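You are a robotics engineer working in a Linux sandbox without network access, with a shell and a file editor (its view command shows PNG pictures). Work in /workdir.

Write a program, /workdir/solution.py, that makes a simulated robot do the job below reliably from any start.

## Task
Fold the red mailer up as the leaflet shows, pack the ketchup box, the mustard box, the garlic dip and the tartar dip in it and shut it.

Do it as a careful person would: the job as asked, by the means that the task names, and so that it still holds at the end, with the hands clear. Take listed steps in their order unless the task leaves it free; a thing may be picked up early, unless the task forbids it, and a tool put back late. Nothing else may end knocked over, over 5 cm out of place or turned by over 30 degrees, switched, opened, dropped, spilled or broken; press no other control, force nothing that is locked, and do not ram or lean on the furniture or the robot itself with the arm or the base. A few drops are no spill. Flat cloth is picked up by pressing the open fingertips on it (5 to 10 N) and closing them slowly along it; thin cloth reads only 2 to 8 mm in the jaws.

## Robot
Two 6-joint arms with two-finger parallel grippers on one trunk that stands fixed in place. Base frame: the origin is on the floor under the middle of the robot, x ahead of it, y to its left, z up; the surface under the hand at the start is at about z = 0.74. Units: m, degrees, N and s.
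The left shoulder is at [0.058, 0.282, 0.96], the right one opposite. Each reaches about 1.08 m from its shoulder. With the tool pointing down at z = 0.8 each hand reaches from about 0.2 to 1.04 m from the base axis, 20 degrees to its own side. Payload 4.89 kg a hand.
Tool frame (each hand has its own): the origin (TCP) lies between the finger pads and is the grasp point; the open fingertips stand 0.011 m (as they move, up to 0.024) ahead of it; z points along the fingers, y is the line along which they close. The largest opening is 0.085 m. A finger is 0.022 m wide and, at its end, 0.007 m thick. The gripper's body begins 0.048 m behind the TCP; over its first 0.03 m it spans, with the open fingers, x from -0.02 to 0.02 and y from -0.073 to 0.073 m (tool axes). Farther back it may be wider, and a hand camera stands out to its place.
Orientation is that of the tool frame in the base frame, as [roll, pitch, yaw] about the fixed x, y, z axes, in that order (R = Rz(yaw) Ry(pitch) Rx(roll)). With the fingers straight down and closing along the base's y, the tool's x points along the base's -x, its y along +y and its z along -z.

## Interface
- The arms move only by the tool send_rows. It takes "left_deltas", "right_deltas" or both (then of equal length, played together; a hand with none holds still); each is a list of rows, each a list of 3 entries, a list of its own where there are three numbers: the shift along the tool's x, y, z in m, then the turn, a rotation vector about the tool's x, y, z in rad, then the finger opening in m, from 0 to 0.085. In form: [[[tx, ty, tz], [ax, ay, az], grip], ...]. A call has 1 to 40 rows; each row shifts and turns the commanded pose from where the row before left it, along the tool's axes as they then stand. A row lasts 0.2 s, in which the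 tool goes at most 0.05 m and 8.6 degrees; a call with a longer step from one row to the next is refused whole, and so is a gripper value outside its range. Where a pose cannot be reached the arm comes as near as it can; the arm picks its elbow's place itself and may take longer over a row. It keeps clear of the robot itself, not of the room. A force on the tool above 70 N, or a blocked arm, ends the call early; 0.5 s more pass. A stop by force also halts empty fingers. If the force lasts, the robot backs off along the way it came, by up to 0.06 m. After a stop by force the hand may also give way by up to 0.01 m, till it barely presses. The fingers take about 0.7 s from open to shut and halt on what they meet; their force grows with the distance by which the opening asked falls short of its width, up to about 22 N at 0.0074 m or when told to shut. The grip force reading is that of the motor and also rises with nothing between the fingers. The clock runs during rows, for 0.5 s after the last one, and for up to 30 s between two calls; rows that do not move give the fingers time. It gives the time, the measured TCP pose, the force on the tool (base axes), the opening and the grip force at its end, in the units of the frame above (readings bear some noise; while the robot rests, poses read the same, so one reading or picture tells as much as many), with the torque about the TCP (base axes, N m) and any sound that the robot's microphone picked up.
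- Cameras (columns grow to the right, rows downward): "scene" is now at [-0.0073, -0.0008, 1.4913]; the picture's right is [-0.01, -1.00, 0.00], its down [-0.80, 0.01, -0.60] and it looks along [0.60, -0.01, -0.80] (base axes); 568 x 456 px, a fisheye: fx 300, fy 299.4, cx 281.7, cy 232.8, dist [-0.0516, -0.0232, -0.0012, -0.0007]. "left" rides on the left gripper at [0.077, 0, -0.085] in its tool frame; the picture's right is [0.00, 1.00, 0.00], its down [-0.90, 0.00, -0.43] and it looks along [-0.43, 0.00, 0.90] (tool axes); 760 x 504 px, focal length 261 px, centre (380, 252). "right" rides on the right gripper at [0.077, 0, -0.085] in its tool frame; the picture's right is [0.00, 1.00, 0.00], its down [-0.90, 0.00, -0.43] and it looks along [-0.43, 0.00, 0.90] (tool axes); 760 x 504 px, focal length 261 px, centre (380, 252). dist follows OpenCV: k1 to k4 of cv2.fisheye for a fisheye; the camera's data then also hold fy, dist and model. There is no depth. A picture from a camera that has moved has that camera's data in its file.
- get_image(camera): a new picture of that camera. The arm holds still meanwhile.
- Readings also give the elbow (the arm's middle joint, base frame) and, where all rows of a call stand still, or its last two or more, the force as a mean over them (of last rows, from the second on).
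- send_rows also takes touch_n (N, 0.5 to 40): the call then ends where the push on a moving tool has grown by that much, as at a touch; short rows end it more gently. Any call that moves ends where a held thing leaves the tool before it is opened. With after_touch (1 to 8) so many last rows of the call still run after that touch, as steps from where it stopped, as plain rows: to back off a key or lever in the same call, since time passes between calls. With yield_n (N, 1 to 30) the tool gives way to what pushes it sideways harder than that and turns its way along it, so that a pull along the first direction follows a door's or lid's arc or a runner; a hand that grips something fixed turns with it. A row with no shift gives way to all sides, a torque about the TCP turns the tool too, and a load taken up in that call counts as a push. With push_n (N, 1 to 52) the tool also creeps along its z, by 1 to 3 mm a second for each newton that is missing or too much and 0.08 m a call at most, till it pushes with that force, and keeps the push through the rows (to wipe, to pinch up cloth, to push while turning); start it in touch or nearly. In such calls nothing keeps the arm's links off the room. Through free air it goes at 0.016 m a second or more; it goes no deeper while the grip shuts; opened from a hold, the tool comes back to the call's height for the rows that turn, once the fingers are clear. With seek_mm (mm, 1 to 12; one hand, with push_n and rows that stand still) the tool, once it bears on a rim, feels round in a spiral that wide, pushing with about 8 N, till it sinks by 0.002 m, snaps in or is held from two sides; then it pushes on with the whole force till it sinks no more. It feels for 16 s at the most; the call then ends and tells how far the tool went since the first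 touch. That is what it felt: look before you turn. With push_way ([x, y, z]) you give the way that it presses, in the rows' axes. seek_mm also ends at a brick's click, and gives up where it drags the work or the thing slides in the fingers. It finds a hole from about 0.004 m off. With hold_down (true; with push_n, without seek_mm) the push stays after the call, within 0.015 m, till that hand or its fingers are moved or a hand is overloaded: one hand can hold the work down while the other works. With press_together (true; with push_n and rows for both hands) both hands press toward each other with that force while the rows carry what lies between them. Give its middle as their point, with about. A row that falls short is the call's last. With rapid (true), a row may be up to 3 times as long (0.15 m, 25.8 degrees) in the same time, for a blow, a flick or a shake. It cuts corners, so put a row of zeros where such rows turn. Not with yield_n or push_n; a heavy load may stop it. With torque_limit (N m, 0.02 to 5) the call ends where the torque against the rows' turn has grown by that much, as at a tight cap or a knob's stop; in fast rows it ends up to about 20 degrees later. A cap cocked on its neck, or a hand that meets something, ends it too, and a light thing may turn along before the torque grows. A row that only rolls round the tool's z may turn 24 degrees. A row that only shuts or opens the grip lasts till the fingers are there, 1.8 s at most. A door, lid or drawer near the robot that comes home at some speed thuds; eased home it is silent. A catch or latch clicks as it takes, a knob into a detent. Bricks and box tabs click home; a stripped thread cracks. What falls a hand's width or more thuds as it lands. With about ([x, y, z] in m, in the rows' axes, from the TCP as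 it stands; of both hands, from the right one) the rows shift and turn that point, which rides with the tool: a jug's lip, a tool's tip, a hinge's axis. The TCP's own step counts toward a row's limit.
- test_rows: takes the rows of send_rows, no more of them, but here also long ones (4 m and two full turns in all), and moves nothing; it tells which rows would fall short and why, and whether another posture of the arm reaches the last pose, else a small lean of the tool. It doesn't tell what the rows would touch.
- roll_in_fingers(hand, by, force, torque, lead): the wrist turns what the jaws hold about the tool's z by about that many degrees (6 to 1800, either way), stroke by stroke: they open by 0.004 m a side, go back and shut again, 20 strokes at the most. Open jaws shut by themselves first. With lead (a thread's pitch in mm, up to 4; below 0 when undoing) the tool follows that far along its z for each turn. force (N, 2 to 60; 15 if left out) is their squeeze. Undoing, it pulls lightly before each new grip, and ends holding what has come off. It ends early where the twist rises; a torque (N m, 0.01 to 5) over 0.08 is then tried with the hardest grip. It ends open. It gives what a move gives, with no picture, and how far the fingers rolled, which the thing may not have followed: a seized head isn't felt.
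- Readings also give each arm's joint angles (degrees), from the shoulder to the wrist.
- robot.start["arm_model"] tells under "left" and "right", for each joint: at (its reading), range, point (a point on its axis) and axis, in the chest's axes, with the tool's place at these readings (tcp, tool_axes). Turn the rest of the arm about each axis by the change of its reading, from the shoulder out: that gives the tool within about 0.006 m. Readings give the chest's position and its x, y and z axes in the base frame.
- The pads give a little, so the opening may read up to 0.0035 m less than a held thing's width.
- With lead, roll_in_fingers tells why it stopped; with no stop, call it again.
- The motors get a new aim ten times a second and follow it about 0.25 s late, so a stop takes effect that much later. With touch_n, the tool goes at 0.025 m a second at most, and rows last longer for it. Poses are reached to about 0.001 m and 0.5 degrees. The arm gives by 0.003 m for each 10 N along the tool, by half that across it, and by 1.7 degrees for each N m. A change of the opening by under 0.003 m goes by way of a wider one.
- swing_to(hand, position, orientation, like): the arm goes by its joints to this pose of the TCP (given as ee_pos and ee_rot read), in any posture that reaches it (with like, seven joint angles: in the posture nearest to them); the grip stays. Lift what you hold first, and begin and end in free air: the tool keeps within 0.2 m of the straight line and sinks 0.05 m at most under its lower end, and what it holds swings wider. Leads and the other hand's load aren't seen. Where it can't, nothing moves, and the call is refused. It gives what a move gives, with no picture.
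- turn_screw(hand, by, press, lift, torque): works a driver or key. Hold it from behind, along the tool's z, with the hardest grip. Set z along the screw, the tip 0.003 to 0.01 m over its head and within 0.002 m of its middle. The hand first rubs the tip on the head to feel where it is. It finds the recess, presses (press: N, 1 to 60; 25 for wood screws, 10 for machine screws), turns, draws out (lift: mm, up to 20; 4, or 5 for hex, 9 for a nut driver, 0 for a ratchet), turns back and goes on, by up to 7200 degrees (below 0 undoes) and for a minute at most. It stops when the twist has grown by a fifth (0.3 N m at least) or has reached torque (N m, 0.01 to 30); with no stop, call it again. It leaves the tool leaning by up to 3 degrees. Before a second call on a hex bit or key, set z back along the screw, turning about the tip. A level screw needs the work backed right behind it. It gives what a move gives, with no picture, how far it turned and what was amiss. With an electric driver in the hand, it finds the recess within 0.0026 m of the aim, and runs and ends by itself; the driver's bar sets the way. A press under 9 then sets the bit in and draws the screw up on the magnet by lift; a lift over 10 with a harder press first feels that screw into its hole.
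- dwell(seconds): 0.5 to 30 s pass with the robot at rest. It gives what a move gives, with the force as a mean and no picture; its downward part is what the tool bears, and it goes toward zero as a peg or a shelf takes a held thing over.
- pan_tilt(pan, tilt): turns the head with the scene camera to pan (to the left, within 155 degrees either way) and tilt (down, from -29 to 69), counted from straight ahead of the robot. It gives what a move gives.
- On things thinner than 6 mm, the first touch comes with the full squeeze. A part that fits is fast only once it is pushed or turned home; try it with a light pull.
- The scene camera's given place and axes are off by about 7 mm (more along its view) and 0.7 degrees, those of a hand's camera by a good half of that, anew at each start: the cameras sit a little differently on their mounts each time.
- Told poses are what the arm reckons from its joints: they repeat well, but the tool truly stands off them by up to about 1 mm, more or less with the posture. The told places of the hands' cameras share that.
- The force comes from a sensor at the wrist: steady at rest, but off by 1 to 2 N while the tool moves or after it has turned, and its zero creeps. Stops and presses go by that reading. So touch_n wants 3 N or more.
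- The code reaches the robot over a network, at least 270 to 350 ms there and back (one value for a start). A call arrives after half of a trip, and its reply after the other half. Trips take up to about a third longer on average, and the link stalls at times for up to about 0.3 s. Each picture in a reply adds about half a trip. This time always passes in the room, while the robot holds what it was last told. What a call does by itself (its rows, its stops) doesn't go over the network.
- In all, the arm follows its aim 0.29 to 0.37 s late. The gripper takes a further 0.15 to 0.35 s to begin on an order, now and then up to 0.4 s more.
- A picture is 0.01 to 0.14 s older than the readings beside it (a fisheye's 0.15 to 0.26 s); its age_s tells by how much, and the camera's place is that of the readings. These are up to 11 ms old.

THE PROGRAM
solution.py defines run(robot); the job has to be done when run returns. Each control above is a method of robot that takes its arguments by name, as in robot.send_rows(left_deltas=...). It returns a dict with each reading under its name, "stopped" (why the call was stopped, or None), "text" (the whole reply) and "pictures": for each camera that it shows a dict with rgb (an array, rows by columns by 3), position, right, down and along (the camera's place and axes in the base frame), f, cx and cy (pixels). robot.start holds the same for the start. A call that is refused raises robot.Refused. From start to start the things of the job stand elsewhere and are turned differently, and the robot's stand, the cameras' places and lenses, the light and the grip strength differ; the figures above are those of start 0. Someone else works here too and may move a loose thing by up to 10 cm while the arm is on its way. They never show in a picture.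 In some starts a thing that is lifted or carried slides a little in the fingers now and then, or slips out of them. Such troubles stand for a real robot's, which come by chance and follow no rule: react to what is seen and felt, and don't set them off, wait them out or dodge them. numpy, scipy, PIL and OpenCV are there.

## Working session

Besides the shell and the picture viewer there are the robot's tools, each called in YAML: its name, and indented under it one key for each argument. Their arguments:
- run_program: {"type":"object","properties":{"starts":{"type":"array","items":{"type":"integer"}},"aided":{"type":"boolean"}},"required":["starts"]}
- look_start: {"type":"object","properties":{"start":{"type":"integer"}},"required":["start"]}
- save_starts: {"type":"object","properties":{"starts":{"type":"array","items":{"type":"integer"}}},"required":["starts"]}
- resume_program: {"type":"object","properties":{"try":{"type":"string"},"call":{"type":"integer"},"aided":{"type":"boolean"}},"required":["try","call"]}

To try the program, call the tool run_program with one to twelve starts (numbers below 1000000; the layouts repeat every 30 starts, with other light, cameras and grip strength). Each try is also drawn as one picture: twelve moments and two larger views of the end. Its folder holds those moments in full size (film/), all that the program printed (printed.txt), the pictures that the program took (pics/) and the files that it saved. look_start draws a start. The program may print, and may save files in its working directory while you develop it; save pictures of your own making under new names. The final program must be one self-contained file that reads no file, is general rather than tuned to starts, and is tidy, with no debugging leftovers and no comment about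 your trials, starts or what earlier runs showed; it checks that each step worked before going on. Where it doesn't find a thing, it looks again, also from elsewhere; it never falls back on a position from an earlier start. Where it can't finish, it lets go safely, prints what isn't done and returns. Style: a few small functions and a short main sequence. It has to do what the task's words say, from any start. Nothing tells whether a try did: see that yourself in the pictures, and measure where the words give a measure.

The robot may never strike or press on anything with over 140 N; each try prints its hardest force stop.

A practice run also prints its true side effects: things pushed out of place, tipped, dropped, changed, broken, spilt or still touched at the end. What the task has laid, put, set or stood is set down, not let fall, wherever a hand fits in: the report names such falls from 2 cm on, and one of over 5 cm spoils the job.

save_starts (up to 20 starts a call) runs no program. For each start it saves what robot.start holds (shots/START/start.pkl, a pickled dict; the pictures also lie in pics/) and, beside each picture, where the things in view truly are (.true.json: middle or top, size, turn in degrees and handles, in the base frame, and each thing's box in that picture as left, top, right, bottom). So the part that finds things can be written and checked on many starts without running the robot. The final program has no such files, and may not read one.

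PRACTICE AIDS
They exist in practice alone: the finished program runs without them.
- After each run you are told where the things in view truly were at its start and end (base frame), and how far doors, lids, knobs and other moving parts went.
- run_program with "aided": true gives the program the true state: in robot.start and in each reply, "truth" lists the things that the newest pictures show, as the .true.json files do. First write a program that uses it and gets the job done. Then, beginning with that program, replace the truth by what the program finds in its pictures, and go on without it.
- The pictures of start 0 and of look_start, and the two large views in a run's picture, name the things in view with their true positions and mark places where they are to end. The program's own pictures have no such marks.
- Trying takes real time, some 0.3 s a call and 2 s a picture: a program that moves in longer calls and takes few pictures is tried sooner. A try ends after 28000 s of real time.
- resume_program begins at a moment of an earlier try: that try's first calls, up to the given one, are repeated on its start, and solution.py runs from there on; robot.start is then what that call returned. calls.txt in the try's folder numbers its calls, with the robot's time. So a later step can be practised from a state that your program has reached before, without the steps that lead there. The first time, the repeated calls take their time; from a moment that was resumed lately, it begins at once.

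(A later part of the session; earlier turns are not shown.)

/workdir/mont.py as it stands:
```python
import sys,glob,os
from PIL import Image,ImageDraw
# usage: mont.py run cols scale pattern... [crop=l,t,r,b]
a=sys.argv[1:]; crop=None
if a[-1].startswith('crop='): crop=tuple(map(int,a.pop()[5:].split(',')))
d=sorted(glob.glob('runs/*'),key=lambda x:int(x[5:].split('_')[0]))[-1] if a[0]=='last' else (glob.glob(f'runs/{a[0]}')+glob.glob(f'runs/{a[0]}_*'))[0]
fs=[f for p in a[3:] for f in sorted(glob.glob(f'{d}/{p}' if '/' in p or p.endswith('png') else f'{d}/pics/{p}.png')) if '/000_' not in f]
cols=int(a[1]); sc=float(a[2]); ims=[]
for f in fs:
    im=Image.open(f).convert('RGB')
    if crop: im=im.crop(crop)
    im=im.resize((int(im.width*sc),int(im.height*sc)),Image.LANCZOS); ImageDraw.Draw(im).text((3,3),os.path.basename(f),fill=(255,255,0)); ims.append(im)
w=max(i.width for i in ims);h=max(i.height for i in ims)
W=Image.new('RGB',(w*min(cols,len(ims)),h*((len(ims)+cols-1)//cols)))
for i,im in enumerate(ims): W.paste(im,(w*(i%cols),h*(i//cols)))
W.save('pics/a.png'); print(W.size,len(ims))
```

View /workdir/pics/a.png

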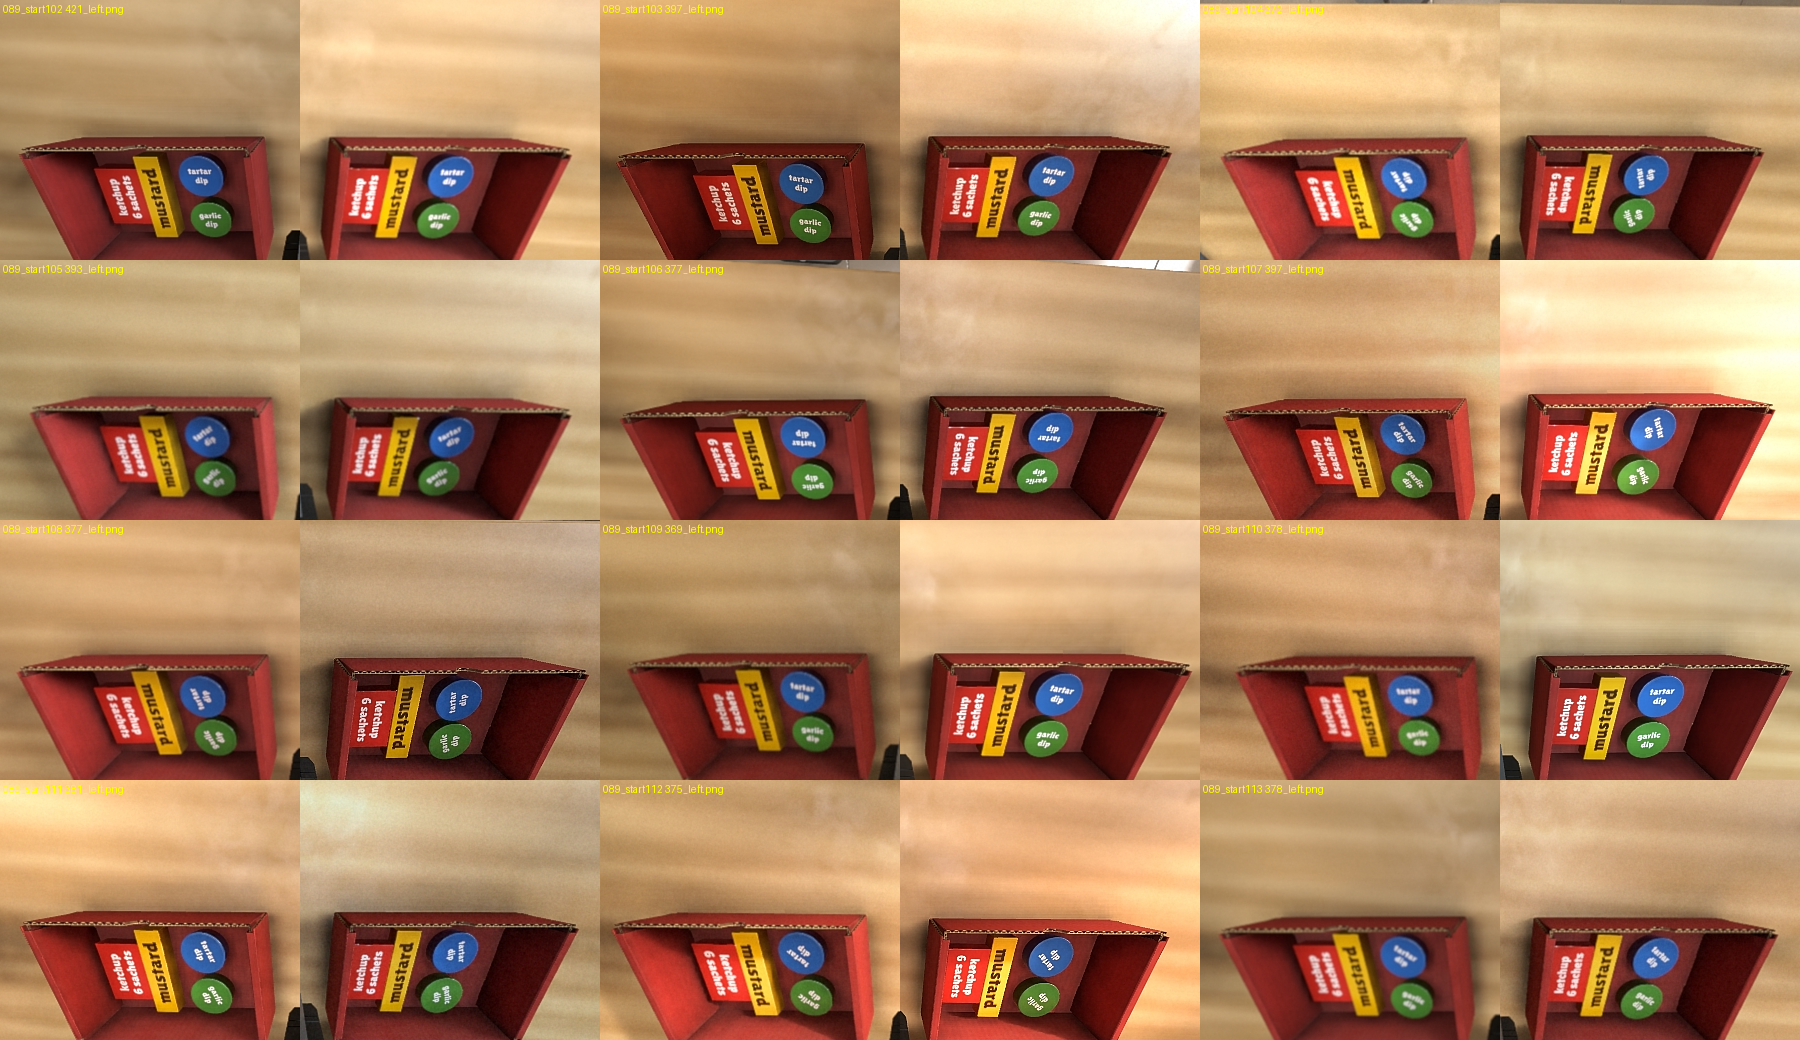

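```bash
cd /workdir && ls runs/089_start102/pics/*.png | sed -n 60,92p | xargs -n1 basename | tr '\n' ' '; echo; ls runs/089_start107/pics/*.png | sed -n 58,92p | xargs -n1 basename | tr '\n' ' '; echo; python mont.py 089_start102 4 0.6 '27[7-9]_*' '28?_*' '29?_*' '3[0-5]?_right'; sed -n 255,335p runs/089_start102/calls.txt | tr '\n' ';'
```

```text
277_right.png 279_right.png 282_right.png 295_left.png 296_right.png 298_right.png 300_right.png 303_right.png 310_left.png 311_right.png 319_left.png 320_right.png 322_right.png 324_right.png 326_right.png 329_right.png 342_left.png 343_right.png 345_right.png 347_right.png 349_right.png 352_right.png 359_left.png 360_right.png 368_left.png 369_right.png 376_right.png 378_right.png 381_right.png 387_left.png 388_right.png 397_left.png 398_right.png 
267_left.png 268_right.png 270_right.png 273_right.png 275_right.png 277_right.png 280_right.png 286_left.png 287_right.png 296_left.png 297_right.png 299_right.png 301_right.png 303_right.png 305_right.png 308_right.png 316_left.png 317_right.png 319_right.png 321_right.png 323_right.png 325_right.png 328_right.png 335_left.png 336_right.png 344_left.png 345_right.png 352_right.png 354_right.png 357_right.png 363_left.png 364_right.png 373_left.png 374_right.png 376_right.png 
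(1824, 1510) 19
255 562.6 s send_rows;256 563.0 s get_image;257 563.9 s test_rows;258 567.1 s send_rows;259 567.6 s get_image;260 569.4 s send_rows;261 571.5 s send_rows;262 572.8 s send_rows;263 575.4 s send_rows;264 580.0 s send_rows;265 580.4 s get_image;266 581.2 s get_image;267 583.6 s send_rows;268 586.1 s send_rows;269 587.4 s send_rows;270 589.0 s send_rows;271 591.3 s send_rows;272 593.3 s send_rows;273 595.4 s send_rows;274 595.7 s get_image;275 596.4 s get_image;276 599.7 s send_rows;277 600.1 s get_image;278 602.3 s send_rows;279 602.6 s get_image;280 604.8 s send_rows;281 605.2 s get_image;282 606.0 s test_rows;283 608.7 s send_rows;284 609.0 s get_image;285 610.6 s send_rows;286 612.6 s send_rows;287 613.9 s send_rows;288 615.5 s send_rows;289 619.7 s send_rows;290 621.0 s send_rows;291 622.2 s send_rows;292 624.0 s send_rows;293 625.3 s send_rows;294 626.5 s send_rows;295 628.2 s send_rows;296 628.5 s get_image;297 629.2 s get_image;298 632.7 s send_rows;299 633.0 s get_image;300 635.2 s send_rows;301 635.6 s get_image;302 637.9 s send_rows;303 638.2 s get_image;304 639.0 s test_rows;305 641.8 s send_rows;306 642.2 s get_image;307 644.0 s send_rows;308 646.1 s send_rows;309 647.3 s send_rows;310 649.6 s send_rows;311 654.6 s send_rows;312 655.0 s get_image;313 655.8 s get_image;314 658.1 s send_rows;315 660.5 s send_rows;316 661.7 s send_rows;317 663.6 s send_rows;318 665.8 s send_rows;319 667.7 s send_rows;320 670.0 s send_rows;321 670.3 s get_image;322 671.0 s get_image;323 674.9 s send_rows;324 676.9 s send_rows;325 679.4 s send_rows;326 681.2 s send_rows;327 684.4 s send_rows;328 684.8 s get_image;329 686.9 s send_rows;330 687.3 s get_image;331 688.1 s test_rows;332 690.7 s send_rows;333 691.1 s get_image;334 692.7 s send_rows;335 694.7 s send_rows;
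```

View /workdir/pics/a.png

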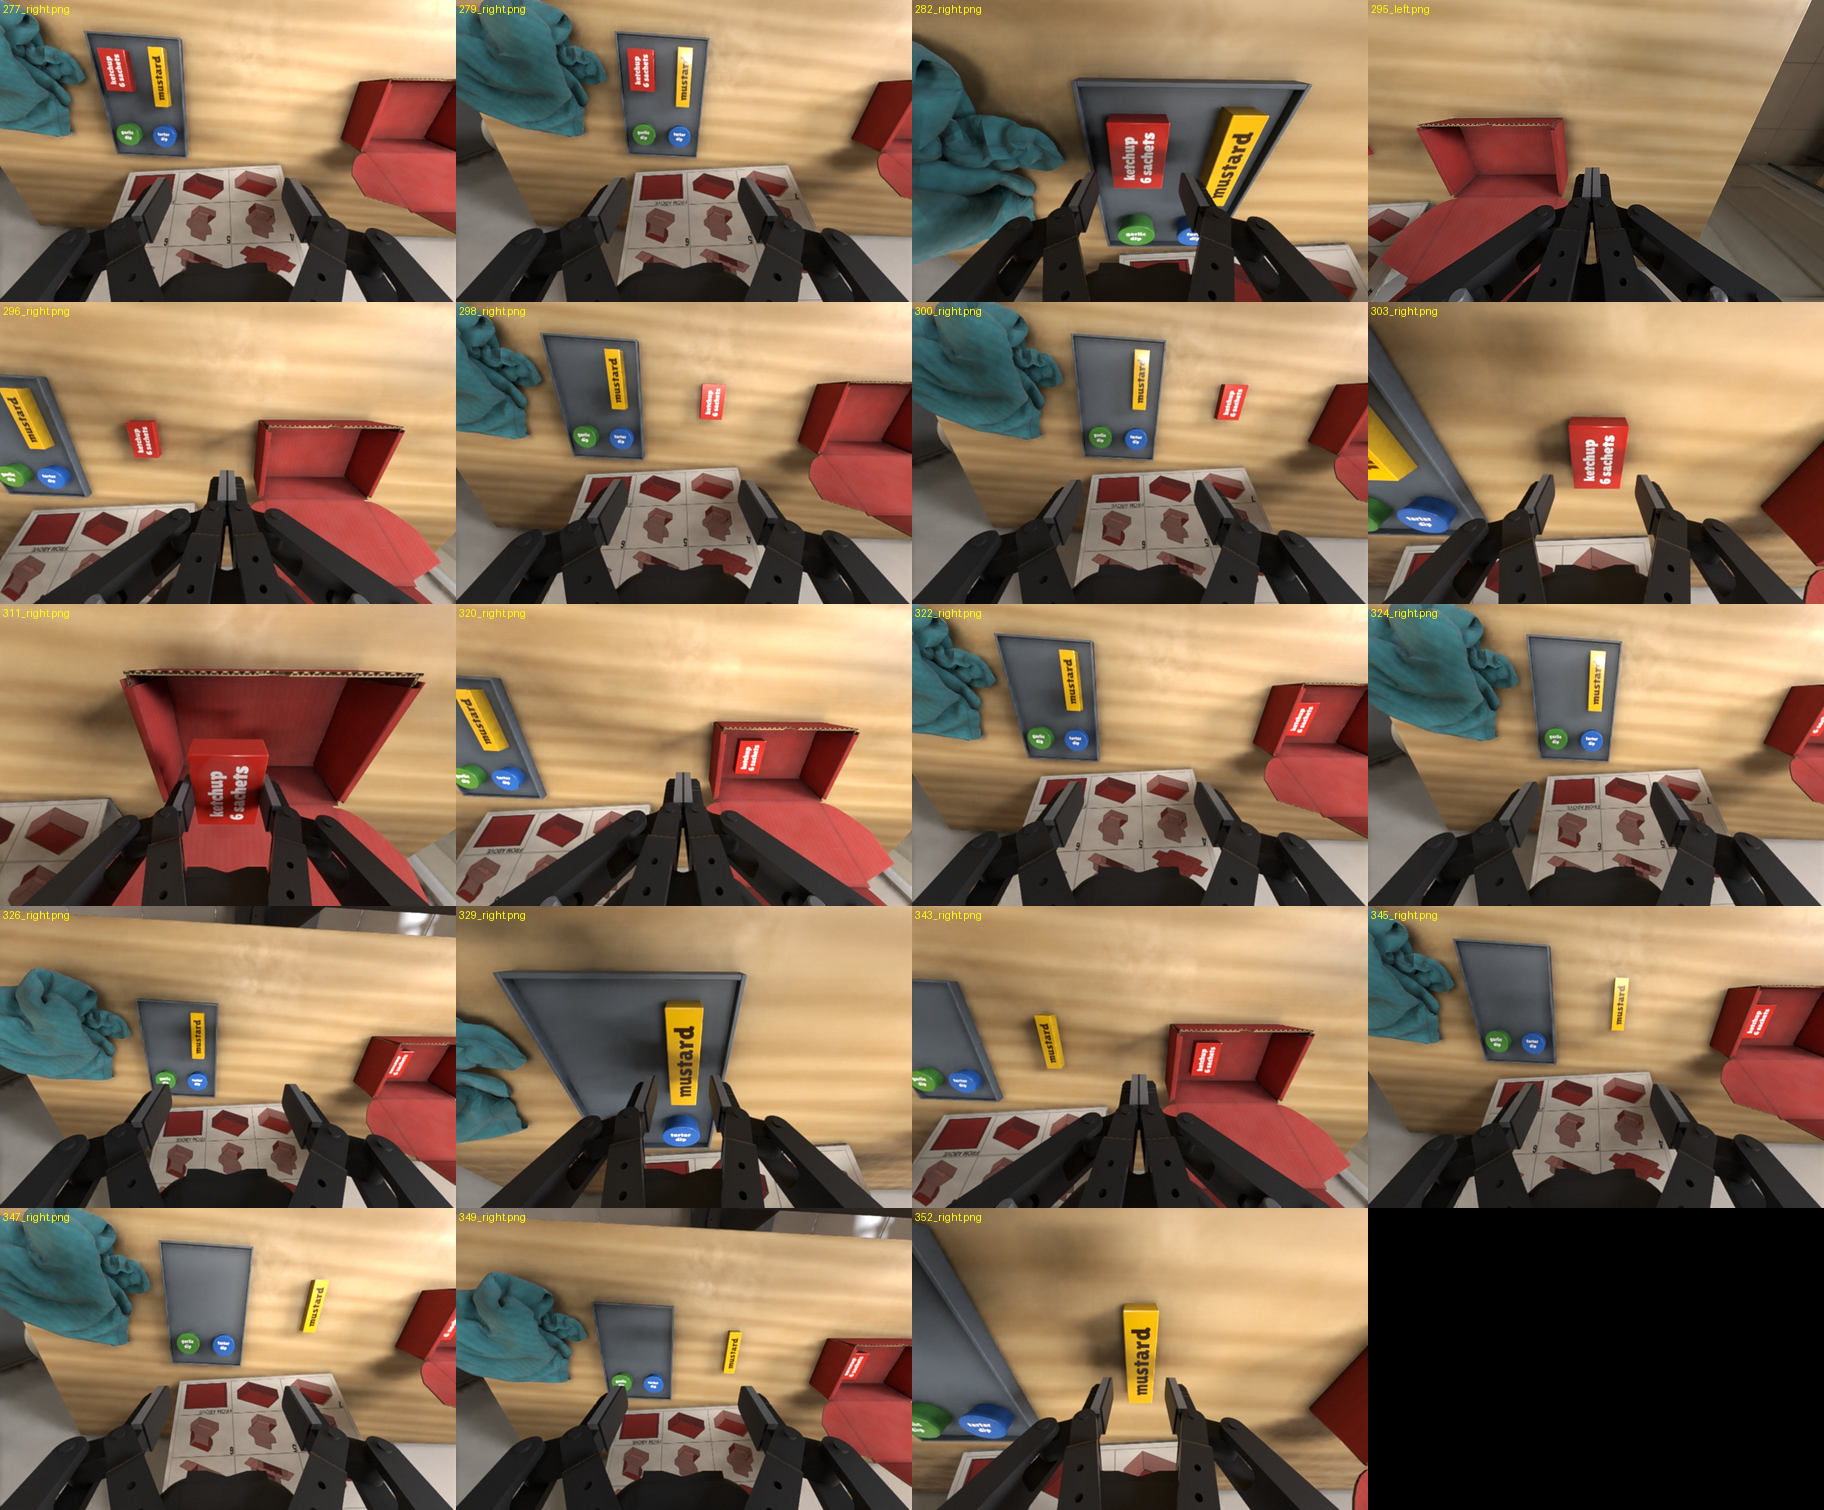

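```bash
cd /workdir && python mont.py 089_start107 4 0.55 '305_*' '308_*' '317_*' '319_*' '328_*' '336_*'; python replay.py 089_start105 2>&1 | cut -c1-200 | head -12
```

```text
(1672, 554) 6
52 lift_flap ag0.96 True [(552.9), (216.7), (-0.8)] {'flap': 50, 'back': 0, 'lid': 0}
73 fold_back ag0.93 True [(553.5), (217.3), (-0.8)] {'back': 78, 'lid': -15, 'flap': 38, 'left back ear': -22, 'right back ear': -23}
94 lift_front ag0.91 False [(555.7), (217.9), (-0.4)] {'front': 1, 'back': 77, 'lid': -15}
114 lift_front ag0.92 True [(556.9), (218.5), (0.2)] {'front': 43, 'back': 76, 'lid': -15}
128 fold_front ag0.81 True [(557.5), (219.1), (0.7)] {'front': 82, 'left front ear': -35, 'right front ear': -33, 'back': 76, 'lid': -15}
145 fold_ears ag0.89 True [(557.9), (218.7), (0.7)] {'left front ear': 84, 'left back ear': 85, 'front': 81, 'back': 74, 'lid': -15}
161 fold_ears ag0.66 True [(559.6), (219.4), (0.8)] {'right front ear': 84, 'right back ear': 81, 'front': 76, 'back': 61, 'lid': -16}
178 lift_inner ag0.69 True [(559.9), (219.2), (0.8)] {'left inner': 38, 'back': 62, 'lid': -17}
192 raise_outer ag0.70 True [(561.8), (219.7), (0.7)] {'left outer': 38, 'left inner': 40, 'back': 63, 'lid': -18}
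216 roll_side ag0.96 True [(560.9), (217.4), (0.7)] {'left outer': 89, 'left top': 81, 'left inner': 99, 'front': 93, 'back': 85, 'lid': -18}
234 lift_inner ag0.94 True [(561.7), (218.4), (0.4)] {'right inner': 43, 'back': 85, 'lid': -18}
247 raise_outer ag0.95 True [(562.0), (218.9), (0.3)] {'right outer': 39, 'right inner': 41, 'back': 85, 'lid': -18}
```

View /workdir/pics/a.png

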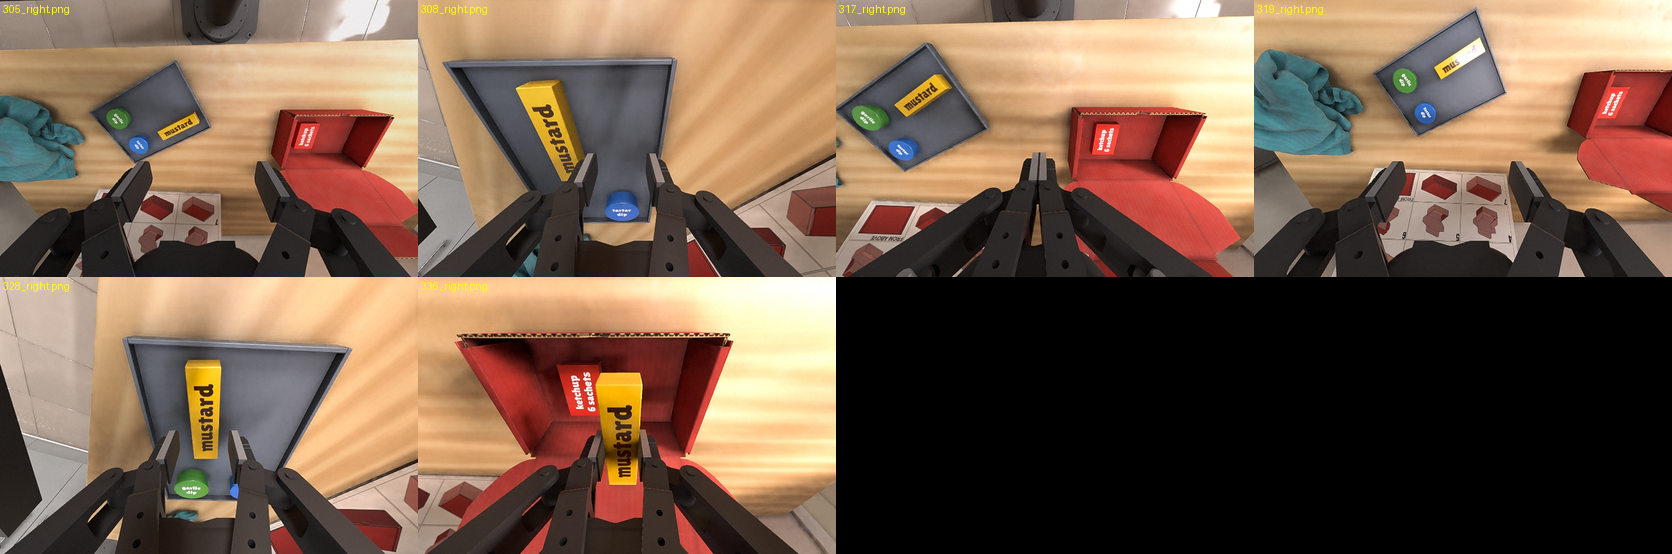

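run_program:
  starts: [114,115,116,117,118,119,120,121,122,123,124,125]

```text
start 114: the program ran to its end; ended at 764 s after 365 calls; force stops 0; side effects: none; picture: runs/090_start114/film.png
truly, at the start (base frame, m): red mailer middle [0.526, 0.245, 0.741], turned -74.0 degrees; ketchup box middle [0.616, -0.253, 0.758], turned -53.0 degrees; red mailer inside top [0.53, 0.246, 0.743], turned -74.0 degrees; mustard box middle [0.542, -0.296, 0.758], turned -53.0 degrees; garlic dip middle [0.537, -0.144, 0.758], turned -143.0 degrees; tartar dip middle [0.47, -0.194, 0.758], turned -143.0 degrees; red mailer back wall middle [0.623, 0.273, 0.741], turned to -0.0 degrees (shut 90.0, open 0.0); sampler tray middle [0.545, -0.225, 0.748], turned -143.0 degrees; red mailer lid middle [0.719, 0.3, 0.741], turned to 0.0 degrees (shut 90.0, open 0.0); red mailer left back ear middle [0.585, 0.402, 0.741], turned to 0.0 degrees (shut 90.0, open 0.0); red mailer left lid wing middle [0.686, 0.419, 0.741], turned to 0.0 degrees (shut 90.0, open 0.0); mailer leaflet middle [0.841, -0.136, 0.873], turned -90.0 degrees; red mailer right lid wing middle [0.754, 0.182, 0.741], turned to 0.0 degrees (shut 90.0, open 0.0); red mailer right back ear middle [0.659, 0.143, 0.741], turned to 0.0 degrees (shut 90.0, open 0.0); red mailer tuck flap middle [0.811, 0.327, 0.741], turned to -0.0 degrees (shut 90.0, open 0.0); red mailer left outer wall middle [0.487, 0.382, 0.741], turned to 0.0 degrees (shut 90.0, open 0.0)
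truly, at the end (base frame, m): red mailer middle [0.611, 0.259, 0.741], turned -93.0 degrees; red mailer right wall top middle [0.605, 0.154, 0.811], turned to 87.5 degrees (shut 90.0, open 0.0); red mailer left wall top middle [0.616, 0.364, 0.811], turned to 86.7 degrees (shut 90.0, open 0.0); red mailer right front ear middle [0.566, 0.156, 0.777], turned to 89.5 degrees (shut 90.0, open 0.0); red mailer left front ear middle [0.577, 0.366, 0.777], turned to 89.5 degrees (shut 90.0, open 0.0); red mailer right outer wall middle [0.605, 0.151, 0.776], turned to 89.6 degrees (shut 90.0, open 0.0); red mailer right lid wing middle [0.613, 0.162, 0.783], turned to 89.1 degrees (shut 90.0, open 0.0); red mailer right inner wall middle [0.606, 0.158, 0.777], turned to 91.9 degrees (shut 90.0, open 0.0); red mailer left outer wall middle [0.617, 0.368, 0.776], turned to 89.6 degrees (shut 90.0, open 0.0); red mailer left lid wing middle [0.623, 0.356, 0.783], turned to 89.1 degrees (shut 90.0, open 0.0); red mailer left inner wall middle [0.616, 0.361, 0.777], turned to 92.7 degrees (shut 90.0, open 0.0); red mailer lid middle [0.619, 0.259, 0.809], turned to 96.4 degrees (shut 90.0, open 0.0); red mailer tuck flap middle [0.551, 0.263, 0.777], turned to 82.4 degrees (shut 90.0, open 0.0); red mailer front wall middle [0.542, 0.263, 0.776], turned to 85.5 degrees (shut 90.0, open 0.0); red mailer back wall middle [0.681, 0.256, 0.776], turned to 84.7 degrees (shut 90.0, open 0.0); sampler tray middle [0.545, -0.225, 0.748], turned -143.0 degrees
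truly, parts that move: red mailer back wall turns from 90 (shut) to 0 (open) degrees: -0 at the start, -0 to 149.3 on the way, 84.7 at the end; red mailer lid turns from 90 (shut) to 0 (open) degrees: 0 at the start, -37.5 to 96.4 on the way, 96.4 at the end; red mailer left back ear turns from 90 (shut) to 0 (open) degrees: 0 at the start, -31.4 to 159.5 on the way, 89.6 at the end; red mailer left lid wing turns from 90 (shut) to 0 (open) degrees: 0 at the start, 0 to 92.8 on the way, 89.1 at the end; red mailer right lid wing turns from 90 (shut) to 0 (open) degrees: 0 at the start, 0 to 91.2 on the way, 89.1 at the end; red mailer right back ear turns from 90 (shut) to 0 (open) degrees: 0 at the start, -26.6 to 157.7 on the way, 89.6 at the end; red mailer tuck flap turns from 90 (shut) to 0 (open) degrees: -0 at the start, -0 to 97.9 on the way, 82.4 at the end; red mailer left outer wall turns from 90 (shut) to 0 (open) degrees: 0 at the start, -0.1 to 90 on the way, 89.6 at the end
The mailer is folded, packed and shut.

start 115: the program ran to its end; ended at 789 s after 378 calls; force stops 1, the hardest at 70 N; side effects: none; picture: runs/090_start115/film.png
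truly, at the start (base frame, m): red mailer middle [0.375, 0.145, 0.741], turned -75.0 degrees; ketchup box middle [0.541, -0.276, 0.758], turned 20.0 degrees; red mailer inside top [0.379, 0.146, 0.743], turned -75.0 degrees; mustard box middle [0.56, -0.36, 0.758], turned 20.0 degrees; garlic dip middle [0.413, -0.32, 0.758], turned -70.0 degrees; tartar dip middle [0.441, -0.399, 0.758], turned -70.0 degrees; sampler tray middle [0.493, -0.336, 0.748], turned -70.0 degrees; red mailer right back ear middle [0.507, 0.041, 0.741], turned to 0.0 degrees (shut 90.0, open 0.0); red mailer right lid wing middle [0.602, 0.079, 0.741], turned to 0.0 degrees (shut 90.0, open 0.0); red mailer right wall top middle [0.422, -0.029, 0.741], turned to 0.0 degrees (shut 90.0, open 0.0); red mailer right outer wall middle [0.413, 0.007, 0.741], turned to 0.0 degrees (shut 90.0, open 0.0); red mailer right inner wall middle [0.432, -0.065, 0.741], turned to 0.0 degrees (shut 90.0, open 0.0); red mailer back wall middle [0.473, 0.172, 0.741], turned to -0.0 degrees (shut 90.0, open 0.0); red mailer lid middle [0.569, 0.198, 0.741], turned to 0.0 degrees (shut 90.0, open 0.0); teal t-shirt middle [0.412, -0.669, 0.784], its own corners (two of the hem, then the upper outer ends) [[0.423, -0.738, 0.741], [0.419, -0.528, 0.749], [0.473, -0.615, 0.741], [0.462, -0.654, 0.741]], the middle of its top edge [0.484, -0.599, 0.741], 14% lying open; mailer leaflet middle [0.761, -0.25, 0.873], turned -90.0 degrees
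truly, at the end (base frame, m): red mailer middle [0.614, 0.222, 0.741], turned -93.0 degrees; red mailer right wall top middle [0.608, 0.117, 0.811], turned to 88.9 degrees (shut 90.0, open 0.0); red mailer left wall top middle [0.619, 0.327, 0.811], turned to 86.9 degrees (shut 90.0, open 0.0); red mailer left front ear middle [0.581, 0.329, 0.777], turned to 89.6 degrees (shut 90.0, open 0.0); red mailer right front ear middle [0.569, 0.119, 0.777], turned to 89.5 degrees (shut 90.0, open 0.0); red mailer right lid wing middle [0.616, 0.125, 0.783], turned to 89.1 degrees (shut 90.0, open 0.0); red mailer right outer wall middle [0.608, 0.114, 0.776], turned to 89.6 degrees (shut 90.0, open 0.0); red mailer left lid wing middle [0.626, 0.319, 0.783], turned to 89.1 degrees (shut 90.0, open 0.0); red mailer left outer wall middle [0.62, 0.331, 0.776], turned to 89.6 degrees (shut 90.0, open 0.0); red mailer right inner wall middle [0.608, 0.121, 0.777], turned to 90.5 degrees (shut 90.0, open 0.0); red mailer left inner wall middle [0.619, 0.323, 0.777], turned to 92.5 degrees (shut 90.0, open 0.0); red mailer lid middle [0.622, 0.222, 0.809], turned to 96.3 degrees (shut 90.0, open 0.0); red mailer tuck flap middle [0.554, 0.225, 0.777], turned to 82.5 degrees (shut 90.0, open 0.0); red mailer front wall middle [0.545, 0.226, 0.776], turned to 85.7 degrees (shut 90.0, open 0.0); red mailer back wall middle [0.683, 0.218, 0.776], turned to 84.7 degrees (shut 90.0, open 0.0); mailer leaflet middle [0.761, -0.25, 0.873], turned -90.0 degrees
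truly, parts that move: red mailer right back ear turns from 90 (shut) to 0 (open) degrees: 0 at the start, -26.3 to 155.6 on the way, 89.6 at the end; red mailer right lid wing turns from 90 (shut) to 0 (open) degrees: 0 at the start, -0.1 to 91.7 on the way, 89.1 at the end; red mailer right wall top turns from 90 (shut) to 0 (open) degrees: 0 at the start, -2.6 to 89.4 on the way, 88.9 at the end; red mailer right outer wall turns from 90 (shut) to 0 (open) degrees: 0 at the start, -0.1 to 90.6 on the way, 89.6 at the end; red mailer right inner wall turns from 90 (shut) to 0 (open) degrees: 0 at the start, 0 to 108.3 on the way, 90.5 at the end; red mailer back wall turns from 90 (shut) to 0 (open) degrees: -0 at the start, -0 to 149.3 on the way, 84.7 at the end; red mailer lid turns from 90 (shut) to 0 (open) degrees: 0 at the start, -37.8 to 96.3 on the way, 96.3 at the end; red mailer tuck flap turns from 90 (shut) to 0 (open) degrees: -0 at the start, -0 to 98.1 on the way, 82.5 at the end
The mailer is folded, packed and shut.

start 116: the program ran to its end; ended at 803 s after 374 calls; force stops 1, the hardest at 70 N; side effects: none; picture: runs/090_start116/film.png
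truly, at the start (base frame, m): red mailer middle [0.36, 0.229, 0.741], turned -95.0 degrees; ketchup box middle [0.397, -0.217, 0.758], turned -169.0 degrees; red mailer inside top [0.364, 0.229, 0.743], turned -95.0 degrees; mustard box middle [0.39, -0.131, 0.758], turned -169.0 degrees; garlic dip middle [0.529, -0.192, 0.758], turned 101.0 degrees; tartar dip middle [0.513, -0.11, 0.758], turned 101.0 degrees; mailer leaflet middle [0.744, -0.151, 0.873], turned -84.0 degrees; red mailer left lid wing middle [0.571, 0.334, 0.741], turned to 0.0 degrees (shut 90.0, open 0.0); red mailer lid middle [0.56, 0.212, 0.741], turned to 0.0 degrees (shut 90.0, open 0.0); red mailer tuck flap middle [0.655, 0.204, 0.741], turned to -0.0 degrees (shut 90.0, open 0.0); red mailer left back ear middle [0.471, 0.355, 0.741], turned to 0.0 degrees (shut 90.0, open 0.0); red mailer back wall middle [0.461, 0.22, 0.741], turned to -0.0 degrees (shut 90.0, open 0.0); sampler tray middle [0.453, -0.165, 0.748], turned 101.0 degrees; red mailer right lid wing middle [0.55, 0.089, 0.741], turned to 0.0 degrees (shut 90.0, open 0.0); red mailer left outer wall middle [0.372, 0.371, 0.741], turned to 0.0 degrees (shut 90.0, open 0.0); red mailer left wall top middle [0.376, 0.409, 0.741], turned to 0.0 degrees (shut 90.0, open 0.0)
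truly, at the end (base frame, m): red mailer middle [0.613, 0.258, 0.741], turned -93.0 degrees; red mailer right wall top middle [0.606, 0.152, 0.811], turned to 88.1 degrees (shut 90.0, open 0.0); red mailer left wall top middle [0.619, 0.363, 0.811], turned to 86.3 degrees (shut 90.0, open 0.0); red mailer right front ear middle [0.568, 0.155, 0.776], turned to 89.6 degrees (shut 90.0, open 0.0); red mailer left front ear middle [0.581, 0.365, 0.776], turned to 89.6 degrees (shut 90.0, open 0.0); red mailer right lid wing middle [0.614, 0.16, 0.783], turned to 89.1 degrees (shut 90.0, open 0.0); red mailer right outer wall middle [0.606, 0.149, 0.776], turned to 89.6 degrees (shut 90.0, open 0.0); red mailer right inner wall middle [0.606, 0.156, 0.777], turned to 91.3 degrees (shut 90.0, open 0.0); red mailer left lid wing middle [0.626, 0.354, 0.783], turned to 89.1 degrees (shut 90.0, open 0.0); red mailer left outer wall middle [0.619, 0.366, 0.776], turned to 89.6 degrees (shut 90.0, open 0.0); red mailer left inner wall middle [0.619, 0.359, 0.777], turned to 93.1 degrees (shut 90.0, open 0.0); red mailer lid middle [0.621, 0.257, 0.809], turned to 96.0 degrees (shut 90.0, open 0.0); red mailer tuck flap middle [0.552, 0.261, 0.778], turned to 82.8 degrees (shut 90.0, open 0.0); red mailer front wall middle [0.544, 0.262, 0.776], turned to 86.6 degrees (shut 90.0, open 0.0); red mailer back wall middle [0.682, 0.253, 0.776], turned to 84.7 degrees (shut 90.0, open 0.0); mailer leaflet middle [0.744, -0.151, 0.873], turned -84.0 degrees
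truly, parts that move: red mailer left lid wing turns from 90 (shut) to 0 (open) degrees: 0 at the start, -0.2 to 92.2 on the way, 89.1 at the end; red mailer lid turns from 90 (shut) to 0 (open) degrees: 0 at the start, -37 to 96 on the way, 96 at the end; red mailer tuck flap turns from 90 (shut) to 0 (open) degrees: -0 at the start, -0 to 100.1 on the way, 82.8 at the end; red mailer left back ear turns from 90 (shut) to 0 (open) degrees: 0 at the start, -29.2 to 163 on the way, 89.6 at the end; red mailer back wall turns from 90 (shut) to 0 (open) degrees: -0 at the start, -0 to 148.6 on the way, 84.7 at the end; red mailer right lid wing turns from 90 (shut) to 0 (open) degrees: 0 at the start, -0.8 to 91 on the way, 89.1 at the end; red mailer left outer wall turns from 90 (shut) to 0 (open) degrees: 0 at the start, -0.1 to 90.3 on the way, 89.6 at the end; red mailer left wall top turns from 90 (shut) to 0 (open) degrees: 0 at the start, -2.6 to 88.2 on the way, 86.3 at the end
The mailer is folded, packed and shut.

start 117: the program ran to its end; ended at 789 s after 369 calls; force stops 0; side effects: none; picture: runs/090_start117/film.png
truly, at the start (base frame, m): red mailer middle [0.41, 0.321, 0.741], turned -79.0 degrees; ketchup box middle [0.331, -0.276, 0.758], turned 180.0 degrees; red mailer inside top [0.414, 0.322, 0.743], turned -79.0 degrees; mustard box middle [0.341, -0.191, 0.758], turned 180.0 degrees; garlic dip middle [0.466, -0.278, 0.758], turned 90.0 degrees; tartar dip middle [0.466, -0.194, 0.758], turned 90.0 degrees; mailer leaflet middle [0.753, -0.145, 0.873], turned -73.0 degrees; red mailer right lid wing middle [0.631, 0.237, 0.741], turned to 0.0 degrees (shut 90.0, open 0.0); red mailer right back ear middle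 [0.533, 0.207, 0.741], turned to 0.0 degrees (shut 90.0, open 0.0); red mailer lid middle [0.607, 0.358, 0.741], turned to 0.0 degrees (shut 90.0, open 0.0); red mailer back wall middle [0.509, 0.34, 0.741], turned to -0.0 degrees (shut 90.0, open 0.0); red mailer tuck flap middle [0.701, 0.375, 0.741], turned to -0.0 degrees (shut 90.0, open 0.0); red mailer right outer wall middle [0.436, 0.181, 0.741], turned to 0.0 degrees (shut 90.0, open 0.0); red mailer right wall top middle [0.443, 0.143, 0.741], turned to 0.0 degrees (shut 90.0, open 0.0); red mailer right inner wall middle [0.45, 0.107, 0.741], turned to 0.0 degrees (shut 90.0, open 0.0); red mailer left lid wing middle [0.585, 0.479, 0.741], turned to 0.0 degrees (shut 90.0, open 0.0)
truly, at the end (base frame, m): red mailer middle [0.61, 0.244, 0.741], turned -91.0 degrees; red mailer left wall top middle [0.613, 0.349, 0.811], turned to 87.6 degrees (shut 90.0, open 0.0); red mailer right wall top middle [0.608, 0.139, 0.811], turned to 87.6 degrees (shut 90.0, open 0.0); red mailer left front ear middle [0.574, 0.35, 0.777], turned to 89.5 degrees (shut 90.0, open 0.0); red mailer right front ear middle [0.569, 0.14, 0.777], turned to 89.5 degrees (shut 90.0, open 0.0); red mailer left outer wall middle [0.613, 0.353, 0.776], turned to 89.6 degrees (shut 90.0, open 0.0); red mailer left lid wing middle [0.62, 0.341, 0.783], turned to 89.1 degrees (shut 90.0, open 0.0); red mailer right outer wall middle [0.608, 0.135, 0.776], turned to 89.6 degrees (shut 90.0, open 0.0); red mailer right lid wing middle [0.616, 0.146, 0.783], turned to 89.1 degrees (shut 90.0, open 0.0); red mailer left inner wall middle [0.612, 0.345, 0.777], turned to 91.8 degrees (shut 90.0, open 0.0); red mailer right inner wall middle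 [0.608, 0.143, 0.777], turned to 91.8 degrees (shut 90.0, open 0.0); red mailer lid middle [0.618, 0.244, 0.809], turned to 96.7 degrees (shut 90.0, open 0.0); red mailer tuck flap middle [0.55, 0.245, 0.776], turned to 82.1 degrees (shut 90.0, open 0.0); red mailer front wall middle [0.541, 0.245, 0.776], turned to 85.6 degrees (shut 90.0, open 0.0); red mailer back wall middle [0.68, 0.243, 0.776], turned to 84.7 degrees (shut 90.0, open 0.0); mailer leaflet middle [0.753, -0.145, 0.873], turned -73.0 degrees
truly, parts that move: red mailer right lid wing turns from 90 (shut) to 0 (open) degrees: 0 at the start, -0.2 to 93.1 on the way, 89.1 at the end; red mailer right back ear turns from 90 (shut) to 0 (open) degrees: 0 at the start, -29.8 to 157.3 on the way, 89.6 at the end; red mailer lid turns from 90 (shut) to 0 (open) degrees: 0 at the start, -38.2 to 96.7 on the way, 96.7 at the end; red mailer back wall turns from 90 (shut) to 0 (open) degrees: -0 at the start, -0 to 148.8 on the way, 84.7 at the end; red mailer tuck flap turns from 90 (shut) to 0 (open) degrees: -0 at the start, -0 to 100.2 on the way, 82.1 at the end; red mailer right outer wall turns from 90 (shut) to 0 (open) degrees: 0 at the start, -0.1 to 91.4 on the way, 89.6 at the end; red mailer right wall top turns from 90 (shut) to 0 (open) degrees: 0 at the start, -2.3 to 88.9 on the way, 87.6 at the end; red mailer right inner wall turns from 90 (shut) to 0 (open) degrees: 0 at the start, 0 to 110 on the way, 91.8 at the end
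The mailer is folded, packed and shut.

start 118: the program ran to its end; ended at 803 s after 386 calls; force stops 0; side effects: none; picture: runs/090_start118/film.png
truly, at the start (base frame, m): red mailer middle [0.57, 0.299, 0.741], turned 27.0 degrees; ketchup box middle [0.58, -0.271, 0.758], turned -106.0 degrees; red mailer inside top [0.568, 0.303, 0.743], turned 27.0 degrees; mustard box middle [0.501, -0.239, 0.758], turned -106.0 degrees; garlic dip middle [0.619, -0.142, 0.758], turned 164.0 degrees; tartar dip middle [0.538, -0.119, 0.758], turned 164.0 degrees; red mailer right outer wall middle [0.696, 0.365, 0.741], turned to 0.0 degrees (shut 90.0, open 0.0); red mailer right wall top middle [0.73, 0.383, 0.741], turned to 0.0 degrees (shut 90.0, open 0.0); red mailer right front ear middle [0.735, 0.273, 0.741], turned to -0.0 degrees (shut 90.0, open 0.0); red mailer right inner wall middle [0.763, 0.4, 0.741], turned to 0.0 degrees (shut 90.0, open 0.0); red mailer right back ear middle [0.643, 0.45, 0.741], turned to 0.0 degrees (shut 90.0, open 0.0); red mailer front wall middle [0.616, 0.21, 0.741], turned to 0.0 degrees (shut 90.0, open 0.0); red mailer back wall middle [0.523, 0.389, 0.741], turned to -0.0 degrees (shut 90.0, open 0.0); sampler tray middle [0.559, -0.198, 0.748], turned 164.0 degrees; red mailer right lid wing middle [0.586, 0.535, 0.741], turned to 0.0 degrees (shut 90.0, open 0.0); red mailer lid middle [0.477, 0.477, 0.741], turned to 0.0 degrees (shut 90.0, open 0.0)
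truly, at the end (base frame, m): red mailer middle [0.609, 0.293, 0.741], turned -94.0 degrees; red mailer right wall top middle [0.603, 0.188, 0.811], turned to 88.4 degrees (shut 90.0, open 0.0); red mailer left wall top middle [0.616, 0.398, 0.811], turned to 83.3 degrees (shut 90.0, open 0.0); red mailer right front ear middle [0.564, 0.191, 0.777], turned to 89.6 degrees (shut 90.0, open 0.0); red mailer left front ear middle [0.577, 0.401, 0.777], turned to 89.6 degrees (shut 90.0, open 0.0); red mailer right outer wall middle [0.603, 0.185, 0.776], turned to 89.6 degrees (shut 90.0, open 0.0); red mailer right lid wing middle [0.611, 0.196, 0.783], turned to 88.9 degrees (shut 90.0, open 0.0); red mailer left outer wall middle [0.616, 0.402, 0.776], turned to 89.6 degrees (shut 90.0, open 0.0); red mailer left lid wing middle [0.623, 0.39, 0.783], turned to 88.5 degrees (shut 90.0, open 0.0); red mailer right inner wall middle [0.603, 0.192, 0.777], turned to 91.2 degrees (shut 90.0, open 0.0); red mailer left inner wall middle [0.616, 0.395, 0.777], turned to 96.7 degrees (shut 90.0, open 0.0); red mailer lid middle [0.617, 0.293, 0.809], turned to 96.7 degrees (shut 90.0, open 0.0); red mailer tuck flap middle [0.549, 0.297, 0.776], turned to 82.2 degrees (shut 90.0, open 0.0); red mailer front wall middle [0.541, 0.298, 0.776], turned to 86.4 degrees (shut 90.0, open 0.0); red mailer back wall middle [0.679, 0.289, 0.776], turned to 84.7 degrees (shut 90.0, open 0.0); mailer leaflet middle [0.847, -0.058, 0.873], turned -100.0 degrees
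truly, parts that move: red mailer right outer wall turns from 90 (shut) to 0 (open) degrees: 0 at the start, -0.1 to 91.2 on the way, 89.6 at the end; red mailer right wall top turns from 90 (shut) to 0 (open) degrees: 0 at the start, -2.5 to 89.4 on the way, 88.4 at the end; red mailer right front ear turns from 90 (shut) to 0 (open) degrees: -0 at the start, -72.5 to 159.3 on the way, 89.6 at the end; red mailer right inner wall turns from 90 (shut) to 0 (open) degrees: 0 at the start, 0 to 110.7 on the way, 91.2 at the end; red mailer right back ear turns from 90 (shut) to 0 (open) degrees: 0 at the start, -23.7 to 158.5 on the way, 89.5 at the end; red mailer front wall turns from 90 (shut) to 0 (open) degrees: 0 at the start, 0 to 161.1 on the way, 86.4 at the end; red mailer back wall turns from 90 (shut) to 0 (open) degrees: -0 at the start, -0 to 149.4 on the way, 84.7 at the end; red mailer right lid wing turns from 90 (shut) to 0 (open) degrees: 0 at the start, -0.3 to 90.3 on the way, 88.9 at the end
The mailer is folded, packed and shut.

start 119: the program ran to its end; ended at 752 s after 372 calls; force stops 0; side effects: none; picture: runs/090_start119/film.png
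truly, at the start (base frame, m): red mailer middle [0.638, 0.272, 0.741], turned -57.0 degrees; ketchup box middle [0.486, -0.206, 0.758], turned -177.0 degrees; red mailer inside top [0.641, 0.275, 0.743], turned -57.0 degrees; mustard box middle [0.491, -0.121, 0.758], turned -177.0 degrees; garlic dip middle [0.621, -0.2, 0.758], turned 93.0 degrees; tartar dip middle [0.616, -0.116, 0.758], turned 93.0 degrees; mailer leaflet middle [0.869, -0.147, 0.873], turned -95.0 degrees; red mailer left front ear middle [0.481, 0.332, 0.741], turned to -0.0 degrees (shut 90.0, open 0.0); red mailer left outer wall middle [0.56, 0.393, 0.741], turned to 0.0 degrees (shut 90.0, open 0.0); red mailer front wall middle [0.553, 0.218, 0.741], turned to 0.0 degrees (shut 90.0, open 0.0); red mailer left wall top middle [0.54, 0.425, 0.741], turned to 0.0 degrees (shut 90.0, open 0.0); red mailer left inner wall middle [0.52, 0.456, 0.741], turned to 0.0 degrees (shut 90.0, open 0.0); red mailer left back ear middle [0.649, 0.44, 0.741], turned to 0.0 degrees (shut 90.0, open 0.0); red mailer back wall middle [0.723, 0.327, 0.741], turned to -0.0 degrees (shut 90.0, open 0.0); sampler tray middle [0.548, -0.162, 0.748], turned 93.0 degrees; red mailer right front ear middle [0.627, 0.105, 0.741], turned to -0.0 degrees (shut 90.0, open 0.0)
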